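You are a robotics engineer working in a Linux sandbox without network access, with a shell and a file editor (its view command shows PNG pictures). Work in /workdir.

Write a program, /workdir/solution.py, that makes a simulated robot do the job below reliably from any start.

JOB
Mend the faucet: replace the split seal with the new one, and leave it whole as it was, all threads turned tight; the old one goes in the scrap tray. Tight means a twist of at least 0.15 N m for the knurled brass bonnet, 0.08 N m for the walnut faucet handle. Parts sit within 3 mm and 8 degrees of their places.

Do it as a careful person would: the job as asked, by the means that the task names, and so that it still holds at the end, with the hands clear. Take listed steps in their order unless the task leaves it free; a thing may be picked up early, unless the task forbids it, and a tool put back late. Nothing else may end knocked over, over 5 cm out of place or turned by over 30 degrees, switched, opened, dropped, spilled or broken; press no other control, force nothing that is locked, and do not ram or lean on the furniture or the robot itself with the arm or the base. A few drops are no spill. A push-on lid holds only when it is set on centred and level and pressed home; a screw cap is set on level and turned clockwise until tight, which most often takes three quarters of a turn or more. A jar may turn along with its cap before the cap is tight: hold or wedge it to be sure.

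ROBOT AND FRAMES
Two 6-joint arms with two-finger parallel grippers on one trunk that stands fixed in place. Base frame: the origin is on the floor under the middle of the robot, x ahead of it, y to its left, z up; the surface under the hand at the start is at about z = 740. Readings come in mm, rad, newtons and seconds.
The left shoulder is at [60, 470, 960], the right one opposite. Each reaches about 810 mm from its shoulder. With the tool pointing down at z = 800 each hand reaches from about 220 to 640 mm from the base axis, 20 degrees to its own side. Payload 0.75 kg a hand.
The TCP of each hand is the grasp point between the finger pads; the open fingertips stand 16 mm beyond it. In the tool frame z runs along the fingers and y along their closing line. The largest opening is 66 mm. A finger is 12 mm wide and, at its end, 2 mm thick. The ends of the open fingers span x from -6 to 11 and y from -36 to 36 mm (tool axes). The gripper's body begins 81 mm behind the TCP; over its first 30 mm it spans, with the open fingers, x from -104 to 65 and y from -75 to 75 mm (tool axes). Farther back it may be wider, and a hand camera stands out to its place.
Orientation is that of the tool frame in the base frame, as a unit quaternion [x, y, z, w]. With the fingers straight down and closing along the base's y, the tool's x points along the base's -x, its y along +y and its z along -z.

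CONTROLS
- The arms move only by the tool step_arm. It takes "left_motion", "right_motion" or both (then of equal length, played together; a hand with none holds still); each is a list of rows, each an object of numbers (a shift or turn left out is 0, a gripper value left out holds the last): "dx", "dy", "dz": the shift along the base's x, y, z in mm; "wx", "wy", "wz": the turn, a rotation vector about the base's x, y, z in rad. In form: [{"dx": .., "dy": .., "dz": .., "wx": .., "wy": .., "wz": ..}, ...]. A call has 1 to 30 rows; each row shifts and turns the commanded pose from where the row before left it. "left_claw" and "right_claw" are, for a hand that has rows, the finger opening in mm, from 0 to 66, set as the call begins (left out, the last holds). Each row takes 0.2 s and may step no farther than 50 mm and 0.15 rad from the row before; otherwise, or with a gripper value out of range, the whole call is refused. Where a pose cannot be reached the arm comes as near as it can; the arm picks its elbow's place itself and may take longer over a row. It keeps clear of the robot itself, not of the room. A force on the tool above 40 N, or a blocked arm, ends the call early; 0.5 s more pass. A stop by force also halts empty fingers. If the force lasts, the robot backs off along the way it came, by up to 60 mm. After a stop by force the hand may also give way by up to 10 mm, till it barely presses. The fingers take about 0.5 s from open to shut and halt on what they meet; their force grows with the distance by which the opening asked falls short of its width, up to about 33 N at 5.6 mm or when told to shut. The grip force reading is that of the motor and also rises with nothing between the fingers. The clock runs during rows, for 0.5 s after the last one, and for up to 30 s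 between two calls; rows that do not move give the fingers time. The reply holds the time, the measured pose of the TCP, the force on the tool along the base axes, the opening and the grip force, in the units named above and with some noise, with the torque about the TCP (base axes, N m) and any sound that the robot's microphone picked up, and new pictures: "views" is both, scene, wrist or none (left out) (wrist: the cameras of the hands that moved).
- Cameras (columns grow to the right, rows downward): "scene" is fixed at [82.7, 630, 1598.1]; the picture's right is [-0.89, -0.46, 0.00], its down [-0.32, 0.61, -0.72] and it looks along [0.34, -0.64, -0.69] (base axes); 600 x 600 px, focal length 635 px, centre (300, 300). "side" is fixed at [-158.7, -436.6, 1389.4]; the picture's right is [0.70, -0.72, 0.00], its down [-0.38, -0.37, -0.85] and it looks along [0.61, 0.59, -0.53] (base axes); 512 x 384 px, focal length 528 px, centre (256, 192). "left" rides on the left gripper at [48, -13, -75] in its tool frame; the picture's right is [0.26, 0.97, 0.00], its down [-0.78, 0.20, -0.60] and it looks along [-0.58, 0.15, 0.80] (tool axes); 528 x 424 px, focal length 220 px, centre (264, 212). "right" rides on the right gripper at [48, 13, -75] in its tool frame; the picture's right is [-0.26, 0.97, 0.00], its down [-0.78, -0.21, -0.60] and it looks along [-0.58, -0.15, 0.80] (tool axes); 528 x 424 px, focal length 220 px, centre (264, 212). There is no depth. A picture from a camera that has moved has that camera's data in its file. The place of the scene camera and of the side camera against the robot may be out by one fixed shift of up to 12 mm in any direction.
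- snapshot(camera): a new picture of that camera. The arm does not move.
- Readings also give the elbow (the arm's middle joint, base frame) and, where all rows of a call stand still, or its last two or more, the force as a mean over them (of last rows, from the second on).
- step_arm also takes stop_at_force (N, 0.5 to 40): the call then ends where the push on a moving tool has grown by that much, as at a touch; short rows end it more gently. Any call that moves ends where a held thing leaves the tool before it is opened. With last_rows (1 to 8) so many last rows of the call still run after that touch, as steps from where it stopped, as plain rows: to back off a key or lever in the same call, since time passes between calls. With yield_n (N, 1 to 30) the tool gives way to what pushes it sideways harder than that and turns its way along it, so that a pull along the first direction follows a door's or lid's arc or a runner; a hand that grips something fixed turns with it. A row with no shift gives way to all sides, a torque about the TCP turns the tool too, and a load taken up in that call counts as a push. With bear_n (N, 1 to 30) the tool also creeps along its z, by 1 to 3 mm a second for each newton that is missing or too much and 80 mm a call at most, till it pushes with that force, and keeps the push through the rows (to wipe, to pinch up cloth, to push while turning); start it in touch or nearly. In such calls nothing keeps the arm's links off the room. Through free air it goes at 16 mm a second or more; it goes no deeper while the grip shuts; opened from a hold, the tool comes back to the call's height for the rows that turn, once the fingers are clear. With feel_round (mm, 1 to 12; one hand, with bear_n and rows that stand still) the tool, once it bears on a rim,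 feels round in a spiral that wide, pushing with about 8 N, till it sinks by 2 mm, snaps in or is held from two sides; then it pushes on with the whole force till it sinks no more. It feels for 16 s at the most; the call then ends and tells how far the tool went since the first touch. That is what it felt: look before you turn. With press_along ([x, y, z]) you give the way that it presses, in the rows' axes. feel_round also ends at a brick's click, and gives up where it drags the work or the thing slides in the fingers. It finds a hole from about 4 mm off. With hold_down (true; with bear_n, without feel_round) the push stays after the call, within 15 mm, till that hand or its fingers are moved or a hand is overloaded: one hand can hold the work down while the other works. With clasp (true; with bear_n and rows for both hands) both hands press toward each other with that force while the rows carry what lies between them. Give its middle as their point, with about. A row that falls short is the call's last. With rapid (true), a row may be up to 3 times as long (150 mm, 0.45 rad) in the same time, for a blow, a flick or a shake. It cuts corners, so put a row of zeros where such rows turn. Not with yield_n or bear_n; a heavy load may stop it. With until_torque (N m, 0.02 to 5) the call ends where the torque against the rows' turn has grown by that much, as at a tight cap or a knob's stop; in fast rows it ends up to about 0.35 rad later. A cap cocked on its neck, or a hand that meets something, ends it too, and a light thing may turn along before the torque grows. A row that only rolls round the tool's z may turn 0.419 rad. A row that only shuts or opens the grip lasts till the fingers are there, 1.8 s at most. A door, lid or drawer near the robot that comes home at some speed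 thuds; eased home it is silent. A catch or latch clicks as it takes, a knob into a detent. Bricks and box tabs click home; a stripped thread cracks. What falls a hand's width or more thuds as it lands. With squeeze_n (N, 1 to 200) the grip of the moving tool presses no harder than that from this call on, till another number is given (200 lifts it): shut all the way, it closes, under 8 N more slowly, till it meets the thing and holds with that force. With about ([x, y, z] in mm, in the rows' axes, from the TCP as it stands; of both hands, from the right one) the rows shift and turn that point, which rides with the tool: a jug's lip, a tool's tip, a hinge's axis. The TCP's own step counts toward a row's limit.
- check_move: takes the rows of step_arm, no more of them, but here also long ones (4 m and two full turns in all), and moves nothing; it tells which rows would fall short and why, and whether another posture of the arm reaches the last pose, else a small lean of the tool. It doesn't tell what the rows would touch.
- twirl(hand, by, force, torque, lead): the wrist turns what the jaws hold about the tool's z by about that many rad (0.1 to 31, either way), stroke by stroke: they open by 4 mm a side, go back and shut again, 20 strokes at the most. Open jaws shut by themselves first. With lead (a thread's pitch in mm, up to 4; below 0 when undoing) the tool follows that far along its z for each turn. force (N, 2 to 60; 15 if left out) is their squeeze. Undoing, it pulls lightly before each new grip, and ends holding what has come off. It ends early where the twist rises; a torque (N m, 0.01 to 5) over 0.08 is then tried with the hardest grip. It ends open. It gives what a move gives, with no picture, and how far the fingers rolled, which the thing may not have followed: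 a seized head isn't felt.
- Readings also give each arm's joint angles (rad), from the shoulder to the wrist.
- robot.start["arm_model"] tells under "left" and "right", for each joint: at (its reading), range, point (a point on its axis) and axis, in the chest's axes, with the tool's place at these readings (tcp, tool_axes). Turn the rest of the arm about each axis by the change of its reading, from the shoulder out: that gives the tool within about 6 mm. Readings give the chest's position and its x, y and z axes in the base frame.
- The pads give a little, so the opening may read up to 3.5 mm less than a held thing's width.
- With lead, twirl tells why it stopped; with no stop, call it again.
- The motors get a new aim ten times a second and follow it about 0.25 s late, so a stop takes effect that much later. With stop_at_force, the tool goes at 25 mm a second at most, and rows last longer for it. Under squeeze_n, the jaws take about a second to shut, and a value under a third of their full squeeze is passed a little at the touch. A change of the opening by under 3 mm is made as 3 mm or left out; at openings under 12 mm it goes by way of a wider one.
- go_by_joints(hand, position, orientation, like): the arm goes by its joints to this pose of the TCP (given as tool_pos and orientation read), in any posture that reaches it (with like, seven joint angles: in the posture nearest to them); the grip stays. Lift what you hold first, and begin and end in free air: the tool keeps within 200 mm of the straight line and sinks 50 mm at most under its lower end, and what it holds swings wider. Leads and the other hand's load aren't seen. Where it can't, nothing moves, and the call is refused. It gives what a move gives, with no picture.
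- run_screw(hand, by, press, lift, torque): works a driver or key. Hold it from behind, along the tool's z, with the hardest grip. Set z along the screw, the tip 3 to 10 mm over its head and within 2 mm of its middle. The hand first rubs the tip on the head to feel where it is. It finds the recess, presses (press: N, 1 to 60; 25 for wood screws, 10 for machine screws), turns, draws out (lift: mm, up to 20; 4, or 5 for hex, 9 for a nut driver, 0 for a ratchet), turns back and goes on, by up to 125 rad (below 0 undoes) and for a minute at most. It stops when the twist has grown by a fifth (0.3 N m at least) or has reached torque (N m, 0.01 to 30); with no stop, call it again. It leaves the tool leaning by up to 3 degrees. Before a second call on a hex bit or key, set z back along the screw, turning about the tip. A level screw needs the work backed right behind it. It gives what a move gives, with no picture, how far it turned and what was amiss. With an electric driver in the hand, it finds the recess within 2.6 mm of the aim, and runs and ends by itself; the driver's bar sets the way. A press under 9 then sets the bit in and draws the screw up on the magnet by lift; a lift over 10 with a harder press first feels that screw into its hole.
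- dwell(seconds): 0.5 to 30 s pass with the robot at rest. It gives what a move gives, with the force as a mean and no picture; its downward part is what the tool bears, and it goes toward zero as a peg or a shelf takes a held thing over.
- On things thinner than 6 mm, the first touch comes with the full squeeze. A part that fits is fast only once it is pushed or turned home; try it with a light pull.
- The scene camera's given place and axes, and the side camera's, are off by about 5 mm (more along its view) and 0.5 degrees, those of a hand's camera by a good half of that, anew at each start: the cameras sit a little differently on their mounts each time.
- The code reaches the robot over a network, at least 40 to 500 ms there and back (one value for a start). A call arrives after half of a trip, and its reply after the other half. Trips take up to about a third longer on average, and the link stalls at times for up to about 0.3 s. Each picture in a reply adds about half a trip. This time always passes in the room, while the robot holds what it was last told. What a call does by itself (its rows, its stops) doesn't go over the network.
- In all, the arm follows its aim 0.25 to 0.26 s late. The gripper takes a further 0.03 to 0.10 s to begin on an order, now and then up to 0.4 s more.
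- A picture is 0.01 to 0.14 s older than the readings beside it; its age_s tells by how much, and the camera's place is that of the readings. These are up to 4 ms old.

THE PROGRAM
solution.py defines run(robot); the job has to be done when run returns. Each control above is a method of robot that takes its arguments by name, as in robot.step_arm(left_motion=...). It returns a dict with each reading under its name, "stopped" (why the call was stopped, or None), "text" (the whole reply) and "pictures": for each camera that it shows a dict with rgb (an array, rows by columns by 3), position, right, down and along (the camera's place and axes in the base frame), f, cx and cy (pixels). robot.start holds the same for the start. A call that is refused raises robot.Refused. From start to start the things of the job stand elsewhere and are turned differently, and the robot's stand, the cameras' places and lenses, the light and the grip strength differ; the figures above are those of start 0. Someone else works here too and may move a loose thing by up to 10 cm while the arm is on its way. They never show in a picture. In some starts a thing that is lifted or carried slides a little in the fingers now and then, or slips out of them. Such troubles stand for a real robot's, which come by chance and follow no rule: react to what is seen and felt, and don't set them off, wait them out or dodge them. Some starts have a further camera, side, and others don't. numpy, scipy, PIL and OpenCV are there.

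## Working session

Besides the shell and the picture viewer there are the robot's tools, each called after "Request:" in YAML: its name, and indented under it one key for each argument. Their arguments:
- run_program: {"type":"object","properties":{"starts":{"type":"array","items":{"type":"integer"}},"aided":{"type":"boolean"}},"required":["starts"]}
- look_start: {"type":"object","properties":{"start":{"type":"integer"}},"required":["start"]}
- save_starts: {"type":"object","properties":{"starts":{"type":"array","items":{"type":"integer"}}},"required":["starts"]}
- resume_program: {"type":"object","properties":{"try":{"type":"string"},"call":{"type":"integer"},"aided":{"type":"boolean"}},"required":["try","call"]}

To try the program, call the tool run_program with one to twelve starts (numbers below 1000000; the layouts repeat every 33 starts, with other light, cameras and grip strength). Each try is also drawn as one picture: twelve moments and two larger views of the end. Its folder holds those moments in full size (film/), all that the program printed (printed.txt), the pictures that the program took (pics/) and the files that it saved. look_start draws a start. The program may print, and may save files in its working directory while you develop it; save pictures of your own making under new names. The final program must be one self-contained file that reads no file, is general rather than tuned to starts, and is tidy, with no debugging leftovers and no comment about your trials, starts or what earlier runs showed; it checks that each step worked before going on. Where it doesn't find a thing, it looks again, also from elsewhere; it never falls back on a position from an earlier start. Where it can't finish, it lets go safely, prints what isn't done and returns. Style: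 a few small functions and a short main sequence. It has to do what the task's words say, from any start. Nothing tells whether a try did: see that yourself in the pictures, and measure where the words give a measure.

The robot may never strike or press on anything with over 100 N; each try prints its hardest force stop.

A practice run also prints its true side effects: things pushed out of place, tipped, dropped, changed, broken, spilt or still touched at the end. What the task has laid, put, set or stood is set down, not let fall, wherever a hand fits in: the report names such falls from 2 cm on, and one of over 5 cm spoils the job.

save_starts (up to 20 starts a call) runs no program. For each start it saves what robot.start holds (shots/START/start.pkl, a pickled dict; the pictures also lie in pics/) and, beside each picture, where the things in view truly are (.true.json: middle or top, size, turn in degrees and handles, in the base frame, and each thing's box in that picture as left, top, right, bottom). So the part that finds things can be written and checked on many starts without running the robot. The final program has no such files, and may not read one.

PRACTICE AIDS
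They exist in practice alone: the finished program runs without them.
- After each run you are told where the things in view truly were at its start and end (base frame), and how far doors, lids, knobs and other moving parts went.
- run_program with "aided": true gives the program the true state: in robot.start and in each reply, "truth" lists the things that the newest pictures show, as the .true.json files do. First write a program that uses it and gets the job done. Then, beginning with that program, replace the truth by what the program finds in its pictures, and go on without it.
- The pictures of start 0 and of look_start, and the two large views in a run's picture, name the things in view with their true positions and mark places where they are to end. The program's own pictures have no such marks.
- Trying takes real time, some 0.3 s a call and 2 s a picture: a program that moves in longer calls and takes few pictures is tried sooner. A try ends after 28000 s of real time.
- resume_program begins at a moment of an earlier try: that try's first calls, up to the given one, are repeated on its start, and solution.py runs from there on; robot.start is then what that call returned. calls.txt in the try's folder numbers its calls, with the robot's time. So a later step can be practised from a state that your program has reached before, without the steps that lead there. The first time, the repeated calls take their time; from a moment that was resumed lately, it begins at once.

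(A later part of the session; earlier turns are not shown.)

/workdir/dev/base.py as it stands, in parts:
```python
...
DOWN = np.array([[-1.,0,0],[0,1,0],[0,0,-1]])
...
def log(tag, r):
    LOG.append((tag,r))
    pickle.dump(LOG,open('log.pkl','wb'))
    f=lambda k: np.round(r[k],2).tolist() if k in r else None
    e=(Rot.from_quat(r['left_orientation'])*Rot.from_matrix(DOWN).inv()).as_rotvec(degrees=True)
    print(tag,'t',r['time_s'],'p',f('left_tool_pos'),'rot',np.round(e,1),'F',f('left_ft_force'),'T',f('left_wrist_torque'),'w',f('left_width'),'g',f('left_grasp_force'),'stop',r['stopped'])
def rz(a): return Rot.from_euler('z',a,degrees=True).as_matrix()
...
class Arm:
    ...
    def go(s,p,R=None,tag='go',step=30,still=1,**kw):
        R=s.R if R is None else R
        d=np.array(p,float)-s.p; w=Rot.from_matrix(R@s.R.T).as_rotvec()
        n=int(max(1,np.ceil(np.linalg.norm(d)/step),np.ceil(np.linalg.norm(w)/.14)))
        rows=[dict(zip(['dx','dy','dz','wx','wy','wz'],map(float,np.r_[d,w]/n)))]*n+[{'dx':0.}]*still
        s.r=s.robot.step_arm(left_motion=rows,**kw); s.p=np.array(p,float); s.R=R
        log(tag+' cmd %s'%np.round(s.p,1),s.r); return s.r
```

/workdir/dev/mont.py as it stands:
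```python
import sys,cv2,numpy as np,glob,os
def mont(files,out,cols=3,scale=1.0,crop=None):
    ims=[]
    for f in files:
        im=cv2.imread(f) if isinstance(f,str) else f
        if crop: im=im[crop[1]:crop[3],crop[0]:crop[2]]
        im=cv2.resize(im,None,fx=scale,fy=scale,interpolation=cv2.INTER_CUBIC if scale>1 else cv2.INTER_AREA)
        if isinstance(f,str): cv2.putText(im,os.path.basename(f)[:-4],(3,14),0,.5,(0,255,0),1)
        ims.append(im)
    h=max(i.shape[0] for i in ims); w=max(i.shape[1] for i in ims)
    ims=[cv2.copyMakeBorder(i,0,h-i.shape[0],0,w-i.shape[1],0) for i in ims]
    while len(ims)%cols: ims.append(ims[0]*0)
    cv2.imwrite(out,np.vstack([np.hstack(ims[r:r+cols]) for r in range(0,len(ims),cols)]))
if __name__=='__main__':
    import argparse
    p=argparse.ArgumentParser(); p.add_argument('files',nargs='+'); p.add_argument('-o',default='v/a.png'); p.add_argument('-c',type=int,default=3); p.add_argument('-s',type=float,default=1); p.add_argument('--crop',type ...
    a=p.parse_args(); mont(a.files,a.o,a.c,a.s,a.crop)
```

View /workdir/v/a.png

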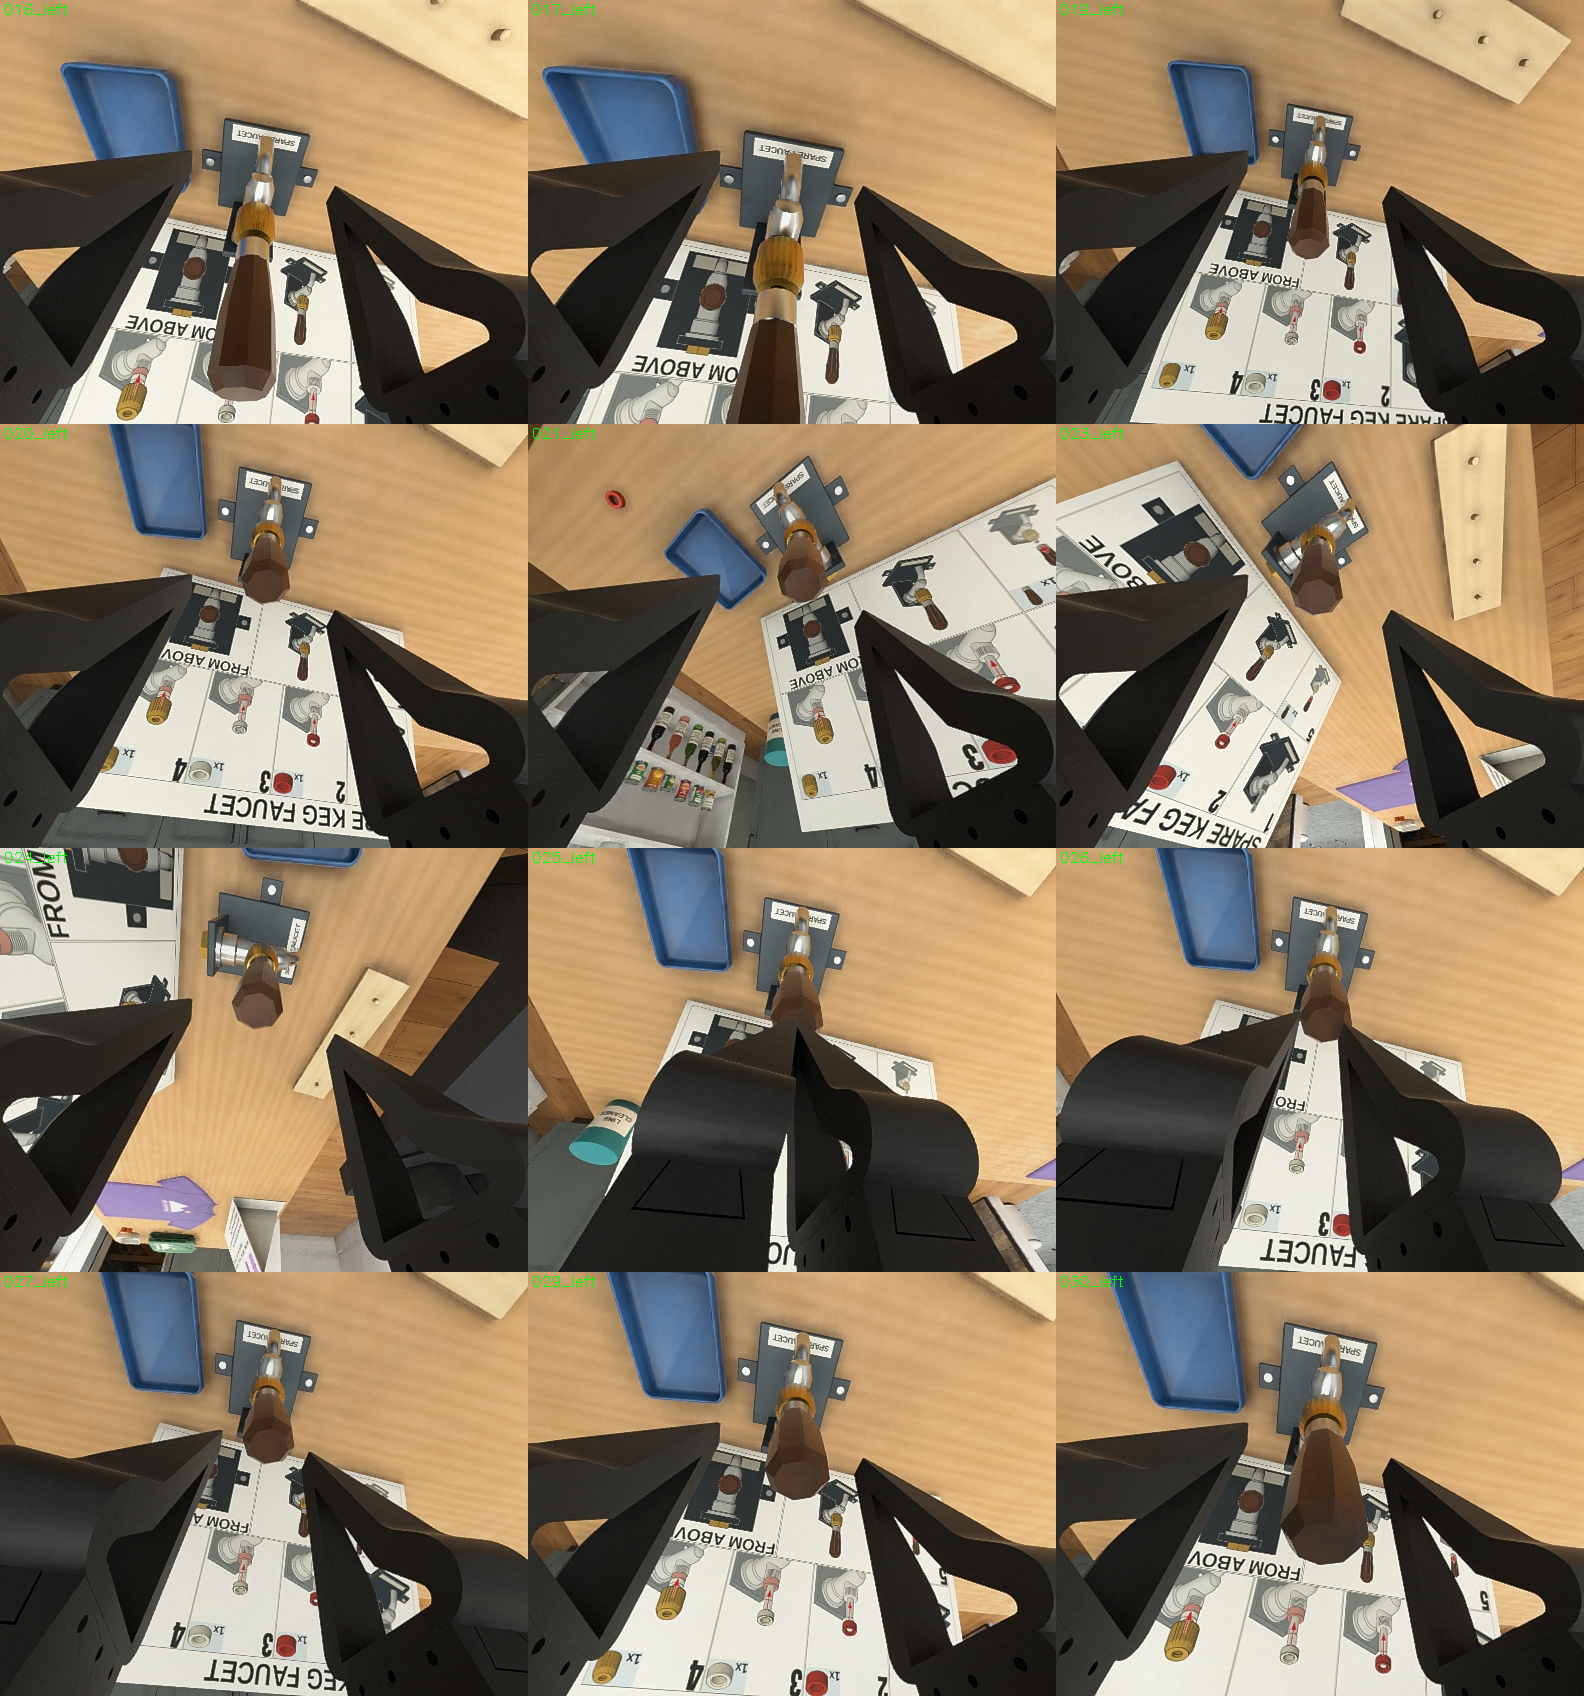

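```bash
cd /workdir; python3 dev/mont.py runs/003_start0/pics/0{17,30,24}_left.png -c 3 -s 3.5 --crop 180 20 360 320
cat > dev/e2.py <<'EOF'
def run(robot):
    a=Arm(robot); log('start',robot.start)
    a.p=np.array([470,110,935.]); a.R=DOWN
    a.go([470,110,945],views='wrist')
    r=robot.twirl(hand='left',by=-3,force=20,lead=-1.5); log('tw',r); print(r['text']); print(r.get('truth'))
    r=robot.snapshot(camera='left'); print(r['text'])
    r=robot.twirl(hand='left',by=-20,force=20,lead=-1.5); log('tw',r); print(r['text']); print(r.get('truth'))
    r=robot.snapshot(camera='left'); print(r.get('truth'))
    r=robot.snapshot(camera='side'); print(r.get('truth'))
EOF
cat dev/base.py dev/e2.py > solution.py
```

```text
(no output)
```

View /workdir/v/a.png

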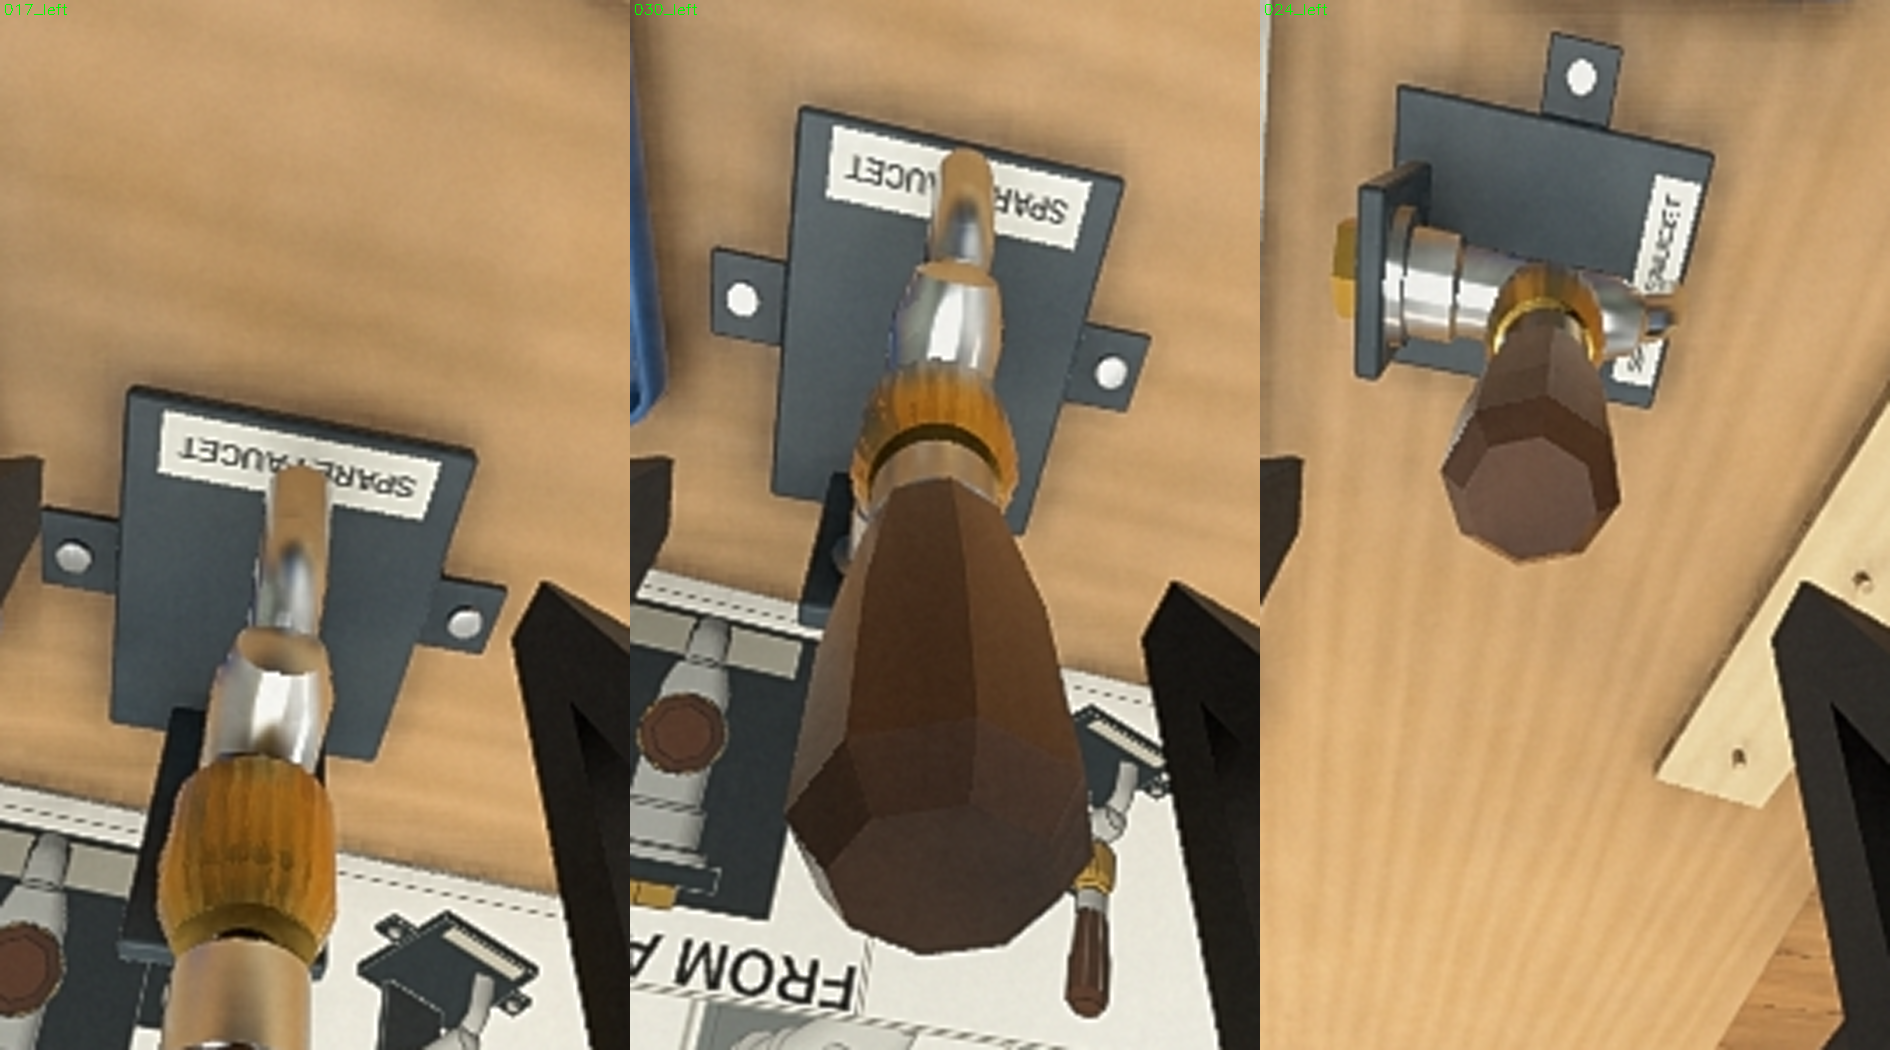

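Request:
resume_program:
  try: "003_start0"
  call: 26
  aided: true

```text
start 0: the program ran to its end; ended at 100 s after 6 calls; force stops 0; side effects: kt handle is still touched; picture: runs/004_start0/film.png
truly, at the start (base frame, mm): new seal middle [318.0, -73.0, 744.0], turned 6.0 degrees; knurled brass bonnet middle [470.0, 110.0, 845.0], turned -90.0 degrees; walnut faucet handle middle [470.0, 110.0, 908.0], turned -90.0 degrees; scrap top [451.0, -19.0, 744.0], turned 6.0 degrees; peg board middle [311.0, 241.0, 751.0], turned -100.0 degrees; scrap tray middle [451.0, -19.0, 753.0], turned 6.0 degrees
truly, at the end (base frame, mm): new seal middle [318.0, -73.0, 744.0], turned 6.0 degrees; knurled brass bonnet middle [470.0, 110.0, 845.0], turned -90.0 degrees; walnut faucet handle middle [470.0, 110.0, 909.0], turned -31.0 degrees; scrap top [451.0, -19.0, 744.0], turned 6.0 degrees; scrap tray middle [451.0, -19.0, 753.0], turned 6.0 degrees; leaflet middle [679.0, 167.0, 873.0], turned -95.0 degrees; peg board middle [311.0, 241.0, 751.0], turned -100.0 degrees
tre': [470.0, 110.0, 909.0], 'size': [31.0, 31.0, 84.0], 'yaw': -31.0, 'tilt': 0, 'foot_top_z': [867.0, 951.0]}, {'name': 'scrap', 'top': [451.0, -19.0, 744.0], 'size': [114.0, 84.0], 'yaw': 6.0}, {'name': 'scrap tray', 'centre': [451.0, -19.0, 753.0], 'size': [120.0, 90.0, 26.0], 'yaw': 6.0, 'tilt': 0, 'foot_top_z': [740.0, 766.0]}, {'name': 'leaflet', 'centre': [679.0, 167.0, 873.0], 'size': [420.0, 193.0, 265.0], 'yaw': -95.0, 'tilt': 0, 'foot_top_z': [740.0, 1005.0]}, {'name': 'peg board', 'centre': [311.0, 241.0, 751.0], 'size': [250.0, 70.0, 22.0], 'yaw': -100.0, 'tilt': 0, 'foot_top_z': [740.0, 762.0]}]
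[{'name': 'new seal', 'centre': [318.0, -73.0, 744.0], 'size': [20.0, 20.0, 9.0], 'yaw': 6.0, 'tilt': 0, 'foot_top_z': [740.0, 749.0]}, {'name': 'knurled brass bonnet', 'centre': [470.0, 110.0, 845.0], 'size': [32.0, 32.0, 31.0], 'yaw': -90.0, 'tilt': 0, 'foot_top_z': [830.0, 861.0]}, {'name': 'walnut faucet handle', 'centre': [470.0, 110.0, 909.0], 'size': [31.0, 31.0, 84.0], 'yaw': -31.0, 'tilt': 0, 'foot_top_z': [867.0, 951.0]}, {'name': 'scrap', 'top': [451.0, -19.0, 744.0], 'size': [114.0, 84.0], 'yaw': 6.0}, {'name': 'scrap tray', 'centre': [451.0, -19.0, 753.0], 'size': [120.0, 90.0, 26.0], 'yaw': 6.0, 'tilt': 0, 'foot_top_z': [740.0, 766.0]}, {'name': 'leaflet', 'centre': [679.0, 167.0, 873.0], 'size': [420.0, 193.0, 265.0], 'yaw': -95.0, 'tilt': 0, 'foot_top_z': [740.0, 1005.0]}, {'name': 'peg board', 'centre': [311.0, 241.0, 751.0], 'size': [250.0, 70.0, 22.0], 'yaw': -100.0, 'tilt': 0, 'foot_top_z': [740.0, 762.0]}]
[{'name': 'new seal', 'centre': [318.0, -73.0, 744.0], 'size': [20.0, 20.0, 9.0], 'yaw': 6.0, 'tilt': 0, 'foot_top_z': [740.0, 749.0]}, {'name': 'knurled brass bonnet', 'centre': [470.0, 110.0, 845.0], 'size': [32.0, 32.0, 31.0], 'yaw': -90.0, 'tilt': 0, 'foot_top_z': [830.0, 861.0]}, {'name': 'walnut faucet handle', 'centre': [470.0, 110.0, 909.0], 'size': [31.0, 31.0, 84.0], 'yaw': -31.0, 'tilt': 0, 'foot_top_z': [867.0, 951.0]}, {'name': 'scrap', 'top': [451.0, -19.0, 744.0], 'size': [114.0, 84.0], 'yaw': 6.0}, {'name': 'scrap tray', 'centre': [451.0, -19.0, 753.0], 'size': [120.0, 90.0, 26.0], 'yaw': 6.0, 'tilt': 0, 'foot_top_z': [740.0, 766.0]}, {'name': 'leaflet', 'centre': [679.0, 167.0, 873.0], 'size': [420.0, 193.0, 265.0], 'yaw': -95.0, 'tilt': 0, 'foot_top_z': [740.0, 1005.0]}, {'name': 'peg board', 'centre': [311.0, 241.0, 751.0], 'size':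 [250.0, 70.0, 22.0], 'yaw': -100.0, 'tilt': 0, 'foot_top_z': [740.0, 762.0]}]
```

```bash
cd /workdir; grep -v "^\[{" runs/004_start0/printed.txt | grep -v "^right\|^chest\|elbow" | cut -c1-600; ls runs/004_start0/pics; python3 dev/mont.py runs/004_start0/pics/0[3-9]*_{left,side}.png -c 2
```

```text
start t 40.2 p [467.4, 110.6, 921.1] rot [0.8 1.4 0. ] F [19.3, -18.0, 1.2] T [0.18, 0.25, 0.06] w 65.9 g 0.1 stop None
go cmd [470. 110. 945.] t 41.4 p [466.3, 111.6, 925.4] rot [1.1 1.8 0. ] F [2.1, -3.0, -5.7] T [-0.26, -0.2, 0.06] w 65.9 g 0.1 stop None
tw t 71.9 p [474.3, 111.8, 929.2] rot [3.000e-01 1.000e-01 1.345e+02] F [-3.2, 3.0, 0.2] T [0.09, 0.05, -0.01] w 29.8 g 18.7 stop the arm has no room for the strokes
time_s: 71.9
left_tool_pos: [474.3, 111.8, 929.2]
left_orientation: [0.922, -0.387, -0.002, 0.001]
left_ft_force: [-3.2, 3.0, 0.2]
left_wrist_torque: [0.09, 0.05, -0.01]
left_width: 29.8
left_grasp_force: 18.7
left_joint angles: [0.712, 0.752, 0.0, 0.852, 0.003, 1.541, 3.056]
fingers rolled: -1.1
strokes: 3
stopped: the arm has no room for the strokes
taken
tw t 99.2 p [473.5, 113.7, 930.0] rot [  1.    0.6 134.8] F [6.0, -5.8, 2.9] T [0.46, 0.02, 0.01] w 29.8 g 17.6 stop the arm has no room for the strokes
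time_s: 99.2
left_tool_pos: [473.5, 113.7, 930.0]
left_orientation: [0.923, -0.384, -0.007, 0.004]
left_ft_force: [6.0, -5.8, 2.9]
left_wrist_torque: [0.46, 0.02, 0.01]
left_width: 29.8
left_grasp_force: 17.6
left_joint angles: [0.707, 0.752, 0.0, 0.848, 0.012, 1.553, 3.061]
fingers rolled: -0.052
strokes: 3
stopped: the arm has no room for the strokes
033_left.json
033_left.png
033_scene.json
033_scene.png
034_left.json
034_left.png
037_left.json
037_left.png
040_left.json
040_left.png
041_side.json
041_side.png
```

View /workdir/v/a.png

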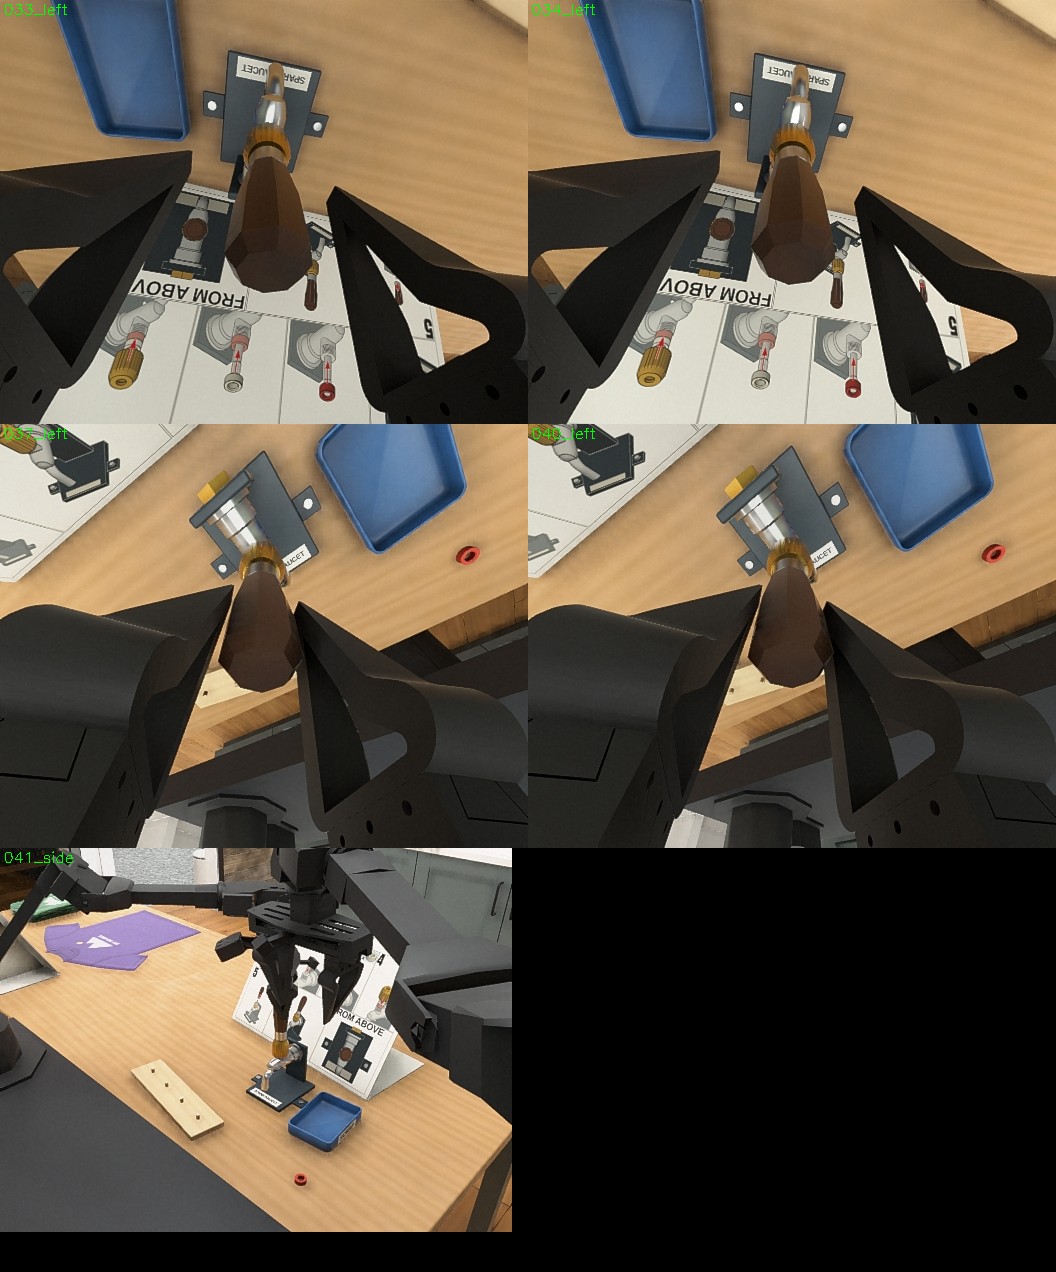

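```bash
cd /workdir; cat > dev/kin.py <<'EOF'
import numpy as np
from scipy.spatial.transform import Rotation as Rot
from scipy.optimize import least_squares
IDX=[0,1,3,4,5,6]
class Kin:
    def __init__(s,m,chest=(0,0,960.)):
        s.at=np.array(m['at']); s.pt=np.array(m['point'])+chest; s.ax=np.array(m['axis']); s.tcp=np.array(m['tcp'])+chest
        U,_,V=np.linalg.svd(np.array(m['tool_axes']).T); s.R0=U@V
    def fk(s,q,jac=False):
        R=np.eye(3); t=np.zeros(3); A=[];P=[]
        for i in IDX:
            a=s.ax[i]/np.linalg.norm(s.ax[i]); A.append(R@a); P.append(R@s.pt[i]+t)
            Q=Rot.from_rotvec(a*(q[i]-s.at[i])).as_matrix()
            t=t+R@(s.pt[i]-Q@s.pt[i]); R=R@Q
        p=R@s.tcp+t; R=R@s.R0
        if jac: return p,R,np.array([np.r_[np.cross(a,p-c),a] for a,c in zip(A,P)]).T
        return p,R
    def ik(s,p,R,q):
        q=np.array(q,float)
        for _ in range(30):
            a,B,J=s.fk(q,True)
            e=np.r_[p-a,Rot.from_matrix(R@B.T).as_rotvec()]
            d=np.linalg.solve(J,e); q[IDX]+=d*min(1,.4/np.abs(d).max()) if np.abs(d).max()>0 else 0
            if np.abs(d).max()<1e-7: break
        return q
EOF
cat > dev/an1.py <<'EOF'
import pickle,sys,re,numpy as np
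sys.path.insert(0,'dev')
from kin import *
from base import DOWN,rz
np.set_printoptions(precision=2,suppress=True,linewidth=200)
L=pickle.load(open('runs/003_start0/log.pkl','rb'))
K=Kin(L[0][1]['arm_model']['left'])
rots=[0]*17+[-45,-90,45,90]+[0]*10
for (tag,r),ro in zip(L[1:],rots):
    p=np.array(re.findall(r'[-\d.]+',tag),float)
    q=np.array(r['left_joint angles']); a,B,J=K.fk(q,True)
    qc=K.ik(p,rz(ro)@DOWN,q)
    tau=J.T@np.r_[np.array(r['left_ft_force'])/1000,r['left_wrist_torque']]
    print(p,ro,'fkerr',a-r['left_tool_pos'],'dq mrad',np.round((qc-q)[IDX]*1000),'tau',tau)
EOF
python3 dev/an1.py
```

```text
[ 370.  110. 1050.] 0 fkerr [-0.29  0.24 -0.35] dq mrad [ -0.   8. -16.  -1.  -3.  -1.] tau [0.29 1.37 4.21 0.01 3.21 0.08]
[ 370.  110. 1050.] 0 fkerr [-0.08 -0.01  0.14] dq mrad [ -0.   8. -14.  -1.  -3.  -1.] tau [-0.08  1.06  4.19 -0.08  3.36  0.08]
[ 370.  110. 1050.] 0 fkerr [-0.08 -0.01  0.14] dq mrad [ -0.   8. -14.  -1.  -3.  -1.] tau [-0.08  1.13  4.07 -0.11  3.21  0.02]
[ 371.  110. 1050.] 0 fkerr [-0.1  -0.07 -0.67] dq mrad [-2.  2. -7. -1. -2. -1.] tau [0.28 0.79 3.08 0.04 2.23 0.03]
[ 372.  110. 1050.] 0 fkerr [-0.18 -0.64 -0.07] dq mrad [ -2.   5. -10.  -2.   0.  -1.] tau [0.51 1.34 4.16 0.12 2.91 0.06]
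[ 373.  110. 1050.] 0 fkerr [-0.19  0.29 -0.11] dq mrad [ -2.   5. -10.  -2.  -2.  -3.] tau [0.22 1.6  4.52 0.01 3.08 0.03]
[ 374.  110. 1050.] 0 fkerr [-0.06 -0.27 -0.04] dq mrad [-3.  4. -7. -2. -1. -2.] tau [-0.23  1.57  4.6  -0.16  3.17  0.06]
[ 375.  110. 1050.] 0 fkerr [0.41 0.16 0.21] dq mrad [-1.  4. -6. -2. -1. -2.] tau [ 0.02  1.69  3.9  -0.08  2.51  0.03]
[ 374.  110. 1050.] 0 fkerr [0.31 0.06 0.21] dq mrad [ 1.  1. -1. -2. -3. -0.] tau [ 0.36 -0.85 -0.23  0.08  0.25  0.03]
[ 373.  110. 1050.] 0 fkerr [0.31 0.06 0.21] dq mrad [ 2. -2.  3. -2. -5.  1.] tau [-0.05 -0.89 -0.8  -0.1  -0.2   0.01]
[ 372.  110. 1050.] 0 fkerr [ 0.1   0.3  -0.38] dq mrad [ 4. -5.  6. -2. -7.  4.] tau [-0.18 -0.86 -1.66 -0.18 -0.97  0.  ]
[ 371.  110. 1050.] 0 fkerr [ 0.34  0.13 -0.26] dq mrad [ 5. -8.  4. -2. -7.  6.] tau [ 0.39 -1.53 -3.05  0.07 -1.75  0.01]
[ 370.  110. 1050.] 0 fkerr [ 0.23  0.28 -0.24] dq mrad [  7. -11.   7.  -2.  -8.   7.] tau [ 0.07 -1.8  -3.55 -0.05 -2.06 -0.05]
[410. 110. 900.] 0 fkerr [ 0.45  0.36 -0.23] dq mrad [  0.  12. -10.  -2.   0.   0.] tau [-0.04 -1.78 -0.69 -0.08  0.42  0.01]
[410. 110. 860.] 0 fkerr [-0.12 -0.05 -0.26] dq mrad [ 0. 10. -9. -2. -2.  2.] tau [ 0.66 -1.91 -0.68  0.17  0.49  0.02]
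[ 410.  110. 1000.] 0 fkerr [ 0.47  0.09 -0.29] dq mrad [  1. -18. -17.  -2.   9.   3.] tau [ 0.57  2.51  0.97  0.17 -0.71 -0.01]
[ 470.  110. 1000.] 0 fkerr [ 0.33  0.22 -0.21] dq mrad [  5.  16. -36.  -2.  19.   1.] tau [-0.45  2.11  4.61 -0.23  4.29  0.05]
[ 470.  110. 1000.] -45 fkerr [0.07 0.02 0.09] dq mrad [  5.  -4.   3. -19.  -9.  -3.] tau [0.29 2.47 4.75 0.02 4.38 0.01]
[ 470.  110. 1000.] -90 fkerr [-0.14  0.25 -0.  ] dq mrad [  5. -20.  34. -18. -34.  -3.] tau [-0.07  1.36  3.04  0.07  3.08 -0.04]
[ 470.  110. 1000.] 45 fkerr [ 0.11  0.61 -0.13] dq mrad [  2. -17. -15.   3.   5.   4.] tau [ 0.36  2.68  2.1   0.25  0.73 -0.06]
[ 470.  110. 1000.] 90 fkerr [-0.13  0.23  0.06] dq mrad [ -3. -21.  18.  17. -22.   6.] tau [ 0.25  2.62  3.56  0.18  2.75 -0.04]
[ 470.  110. 1000.] 0 fkerr [-0.18 -0.18  0.2 ] dq mrad [ -0. -12. -30.  -6.  17.  -1.] tau [-0.14 -0.01 -2.78 -0.11 -3.43  0.04]
[ 470.  110. 1000.] 0 fkerr [-0.08 -0.25  0.29] dq mrad [ -0. -12. -30.  -6.  19.  -1.] tau [ 0.35 -0.82 -4.62  0.17 -5.21 -0.02]
[ 470.  110. 1000.] 0 fkerr [-0.   -0.28 -0.49] dq mrad [ -0. -16. -16.  -4.   8.  -1.] tau [-0.03  2.93  2.26  0.04  0.77 -0.  ]
[470. 110. 970.] 0 fkerr [-0.08 -0.38  0.35] dq mrad [ -0. -21. -10.  -6.   3.  -1.] tau [ 0.37 -1.95 -6.14  0.24 -5.57  0.01]
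[470. 110. 935.] 0 fkerr [-0.23  0.02  0.38] dq mrad [ -0. -19. -11.  -6.   2.   1.] tau [-0.18 -0.94 -5.41  0.03 -4.84  0.01]
```

```bash
cd /workdir; cat > dev/ortho.py <<'EOF'
import pickle,sys,numpy as np,cv2
sys.path.insert(0,'dev')
from mont import mont
def proj(p,P):
    d=np.asarray(P,float)-p['position']; z=d@p['along']
    return np.stack([p['cx']+p['f']*(d@p['right'])/z,p['cy']+p['f']*(d@p['down'])/z],-1)
def ortho(p,c,z,half=100,s=3):
    g=(np.arange(2*half*s)+.5)/s-half
    X,Y=np.meshgrid(g,g,indexing='ij')
    uv=proj(p,np.stack([c[0]-X,c[1]-Y,X*0+z],-1)).astype('f4')
    im=cv2.remap(p['rgb'][...,::-1].copy(),uv[...,0]-.5,uv[...,1]-.5,cv2.INTER_CUBIC)
    for k in range(0,2*half+1,20):
        cv2.line(im,(k*s,0),(k*s,8),(0,255,0)); cv2.line(im,(0,k*s),(8,k*s),(0,255,0))
    cv2.drawMarker(im,(half*s,half*s),(0,255,0))
    return im
if __name__=='__main__':
    L=pickle.load(open('runs/003_start0/log.pkl','rb'))
    P=[r['pictures']['left'] for t,r in L if 'left' in r['pictures']]
    ims=[ortho(P[i],(470,110),748) for i in (2,3,5,7,9)]+[ortho(L[0][1]['pictures']['scene'],(470,110),748)]
    mont(ims,'v/a.png',3)
EOF
python3 dev/ortho.py
```

```text
(no output)
```

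View /workdir/v/a.png

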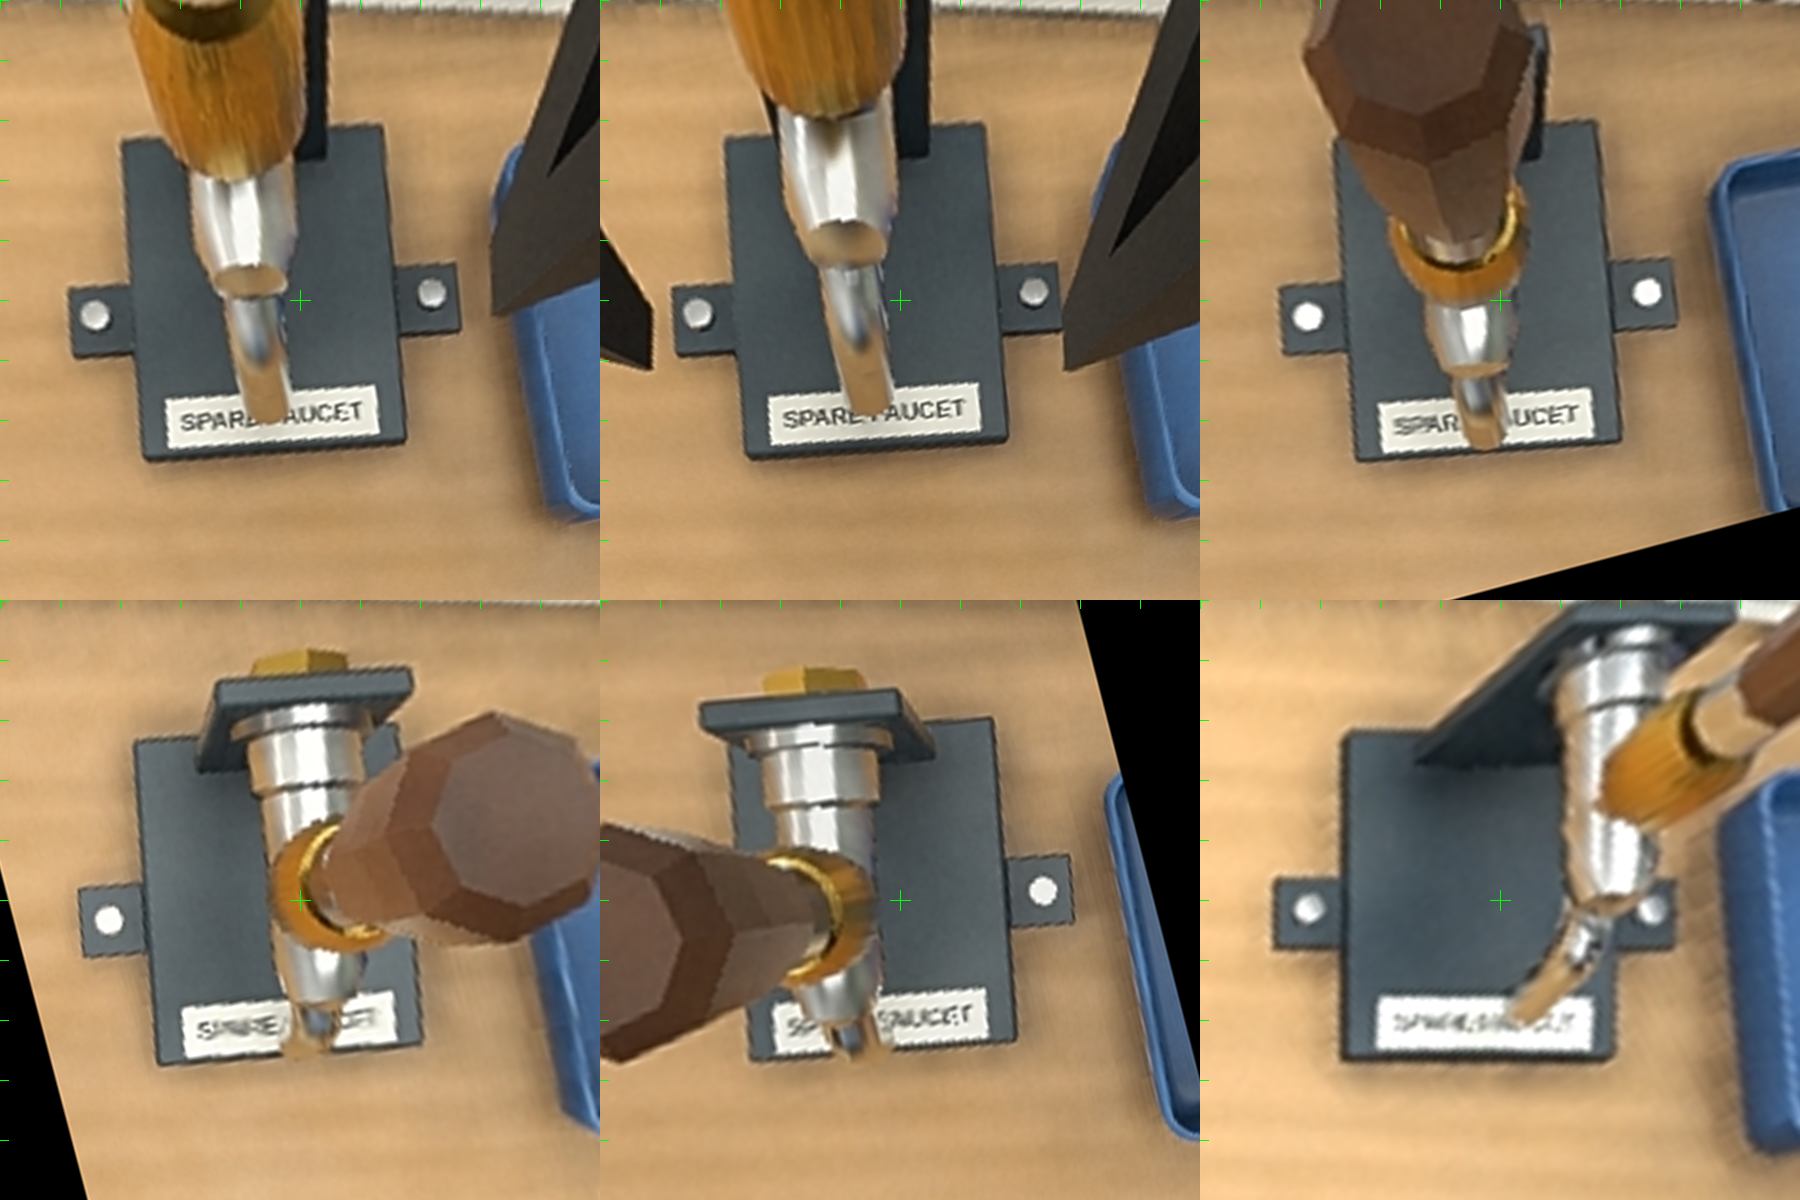

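```bash
cd /workdir; cat >> dev/base.py <<'EOF'
    def roll(s,deg,dz=0,tag='roll',still=1,rate=.4,**kw):
        ax=-s.R[:,2]; a=np.radians(deg); n=int(max(1,np.ceil(abs(a)/(rate if dz==0 else .14))))
        w=ax*a/n
        rows=[dict(wx=float(w[0]),wy=float(w[1]),wz=float(w[2]),dz=dz/n)]*n+[{'dx':0.}]*still
        s.r=s.robot.step_arm(left_motion=rows,**kw); s.R=Rot.from_rotvec(ax*a).as_matrix()@s.R; s.p=s.p+[0,0,dz]
        log(tag+' %d'%deg,s.r); return s.r
    def claw(s,w,n=1,**kw):
        s.r=s.robot.step_arm(left_motion=[{'dx':0.}]*n,left_claw=w,**kw); log('claw %s'%w,s.r); return s.r
def tr(r,*names):
    for t in r.get('truth',[]):
        if any(n in t['name'] for n in names): print('      ',t['name'],t.get('centre'),t.get('size'),'yaw',t['yaw'],'tilt',t.get('tilt'),t.get('foot_top_z'))
EOF
cat > dev/e2.py <<'EOF'
def run(robot):
    a=Arm(robot); log('start',robot.start)
    a.p=np.array([470,110,935.]); a.R=DOWN
    a.go([472,111,940],views='wrist')
    for i in range(6):
        a.roll(-90 if i==0 else -180)
        r=a.claw(0,2,views='wrist'); tr(r,'handle')
        for k in range(2):
            r=a.roll(90,views='wrist'); tr(r,'handle')
        a.go(a.p+[0,0,2])
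        r=a.claw(45,views='wrist'); tr(r,'handle')
EOF
cat dev/base.py dev/e2.py > solution.py
```

```text
(no output)
```

Request:
resume_program:
  try: "003_start0"
  call: 26
  aided: true

```text
start 0: the program ran to its end; ended at 97 s after 37 calls; force stops 0; side effects: none; picture: runs/005_start0/film.png
truly, at the start (base frame, mm): new seal middle [318.0, -73.0, 744.0], turned 6.0 degrees; knurled brass bonnet middle [470.0, 110.0, 845.0], turned -90.0 degrees; walnut faucet handle middle [470.0, 110.0, 908.0], turned -90.0 degrees; scrap top [451.0, -19.0, 744.0], turned 6.0 degrees; peg board middle [311.0, 241.0, 751.0], turned -100.0 degrees; scrap tray middle [451.0, -19.0, 753.0], turned 6.0 degrees
truly, at the end (base frame, mm): new seal middle [318.0, -73.0, 744.0], turned 6.0 degrees; knurled brass bonnet middle [470.0, 110.0, 845.0], turned -90.0 degrees; walnut faucet handle middle [470.0, 110.0, 913.0], turned -65.0 degrees; scrap top [451.0, -19.0, 744.0], turned 6.0 degrees; scrap tray middle [451.0, -19.0, 753.0], turned 6.0 degrees; leaflet middle [679.0, 167.0, 873.0], turned -95.0 degrees; peg board middle [311.0, 241.0, 751.0], turned -100.0 degrees
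.1 stop None
       walnut faucet handle [470.0, 110.0, 912.0] [31.0, 31.0, 84.0] yaw -75.0 tilt 0 [870.0, 954.0]
roll -180 t 80.6 p [469.1, 111.4, 946.9] rot [ -1.1   1.7 -90. ] F [-17.2, 14.6, -4.4] T [-0.16, -0.31, 0.01] w 44.6 g 0.0 stop None
claw 0 t 81.8 p [472.8, 113.1, 946.7] rot [ -1.1   1.3 -89.8] F [-10.9, 10.1, 0.2] T [0.01, -0.3, 0.02] w 29.6 g 33.4 stop None
       walnut faucet handle [470.0, 110.0, 912.0] [31.0, 31.0, 84.0] yaw -69.0 tilt 0 [870.0, 954.0]
roll 90 t 83.5 p [473.9, 114.2, 946.9] rot [-0.1  0.  -0.1] F [14.3, -11.3, 9.6] T [0.35, 0.29, -0.06] w 29.6 g 33.5 stop None
       walnut faucet handle [470.0, 110.0, 912.0] [31.0, 31.0, 84.0] yaw 21.0 tilt 0 [870.0, 954.0]
roll 90 t 85.2 p [472.9, 115.2, 947.0] rot [ 0.9 -1.  90.2] F [-15.3, 14.3, 0.8] T [-0.36, -0.34, -0.04] w 29.6 g 33.1 stop None
       walnut faucet handle [470.0, 110.0, 912.0] [31.0, 31.0, 84.0] yaw 112.0 tilt 0 [870.0, 954.0]
go cmd [472. 111. 950.] t 86.3 p [472.8, 115.2, 947.0] rot [ 0.9 -1.1 90.2] F [-15.4, 14.6, -1.3] T [-0.36, -0.31, 0.01] w 29.6 g 32.8 stop None
claw 45 t 87.2 p [471.3, 113.9, 947.4] rot [ 1.  -1.  90.2] F [-9.1, 9.0, -2.8] T [-0.19, -0.05, -0.02] w 44.6 g 0.0 stop None
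       walnut faucet handle [470.0, 110.0, 912.0] [31.0, 31.0, 84.0] yaw 112.0 tilt 0 [870.0, 954.0]
roll -180 t 89.7 p [469.7, 112.1, 948.5] rot [ -1.1   1.4 -90. ] F [-16.6, 13.5, -4.6] T [-0.17, -0.29, 0.05] w 44.6 g 0.1 stop None
claw 0 t 90.9 p [472.9, 112.9, 948.4] rot [ -1.    0.9 -89.8] F [-1.1, 2.9, -0.3] T [0.05, -0.25, 0.04] w 29.6 g 32.8 stop None
       walnut faucet handle [470.0, 110.0, 912.0] [31.0, 31.0, 84.0] yaw 116.0 tilt 0 [870.0, 954.0]
roll 90 t 92.6 p [474.1, 114.4, 948.2] rot [-0.1  0.1 -0.3] F [4.7, -3.0, 3.9] T [0.14, -0.25, -0.08] w 29.6 g 33.2 stop None
       walnut faucet handle [470.0, 110.0, 913.0] [31.0, 31.0, 84.0] yaw -155.0 tilt 0 [871.0, 955.0]
roll 90 t 94.3 p [472.8, 115.1, 948.8] rot [ 1.  -0.9 90. ] F [-9.6, 10.0, -0.3] T [-0.09, -0.04, -0.05] w 29.6 g 33.1 stop None
       walnut faucet handle [470.0, 110.0, 913.0] [31.0, 31.0, 84.0] yaw -65.0 tilt 0 [871.0, 955.0]
go cmd [472. 111. 952.] t 95.4 p [472.9, 115.0, 949.8] rot [ 0.9 -1.  90. ] F [-16.8, 15.3, -5.0] T [-0.28, -0.18, -0.03] w 29.6 g 32.6 stop None
claw 45 t 96.5 p [471.2, 112.9, 949.8] rot [ 0.9 -1.  90. ] F [-9.8, 8.0, -1.8] T [-0.19, -0.11, -0.06] w 44.6 g 0.1 stop None
       walnut faucet handle [470.0, 110.0, 913.0] [31.0, 31.0, 84.0] yaw -65.0 tilt 0 [871.0, 955.0]
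```

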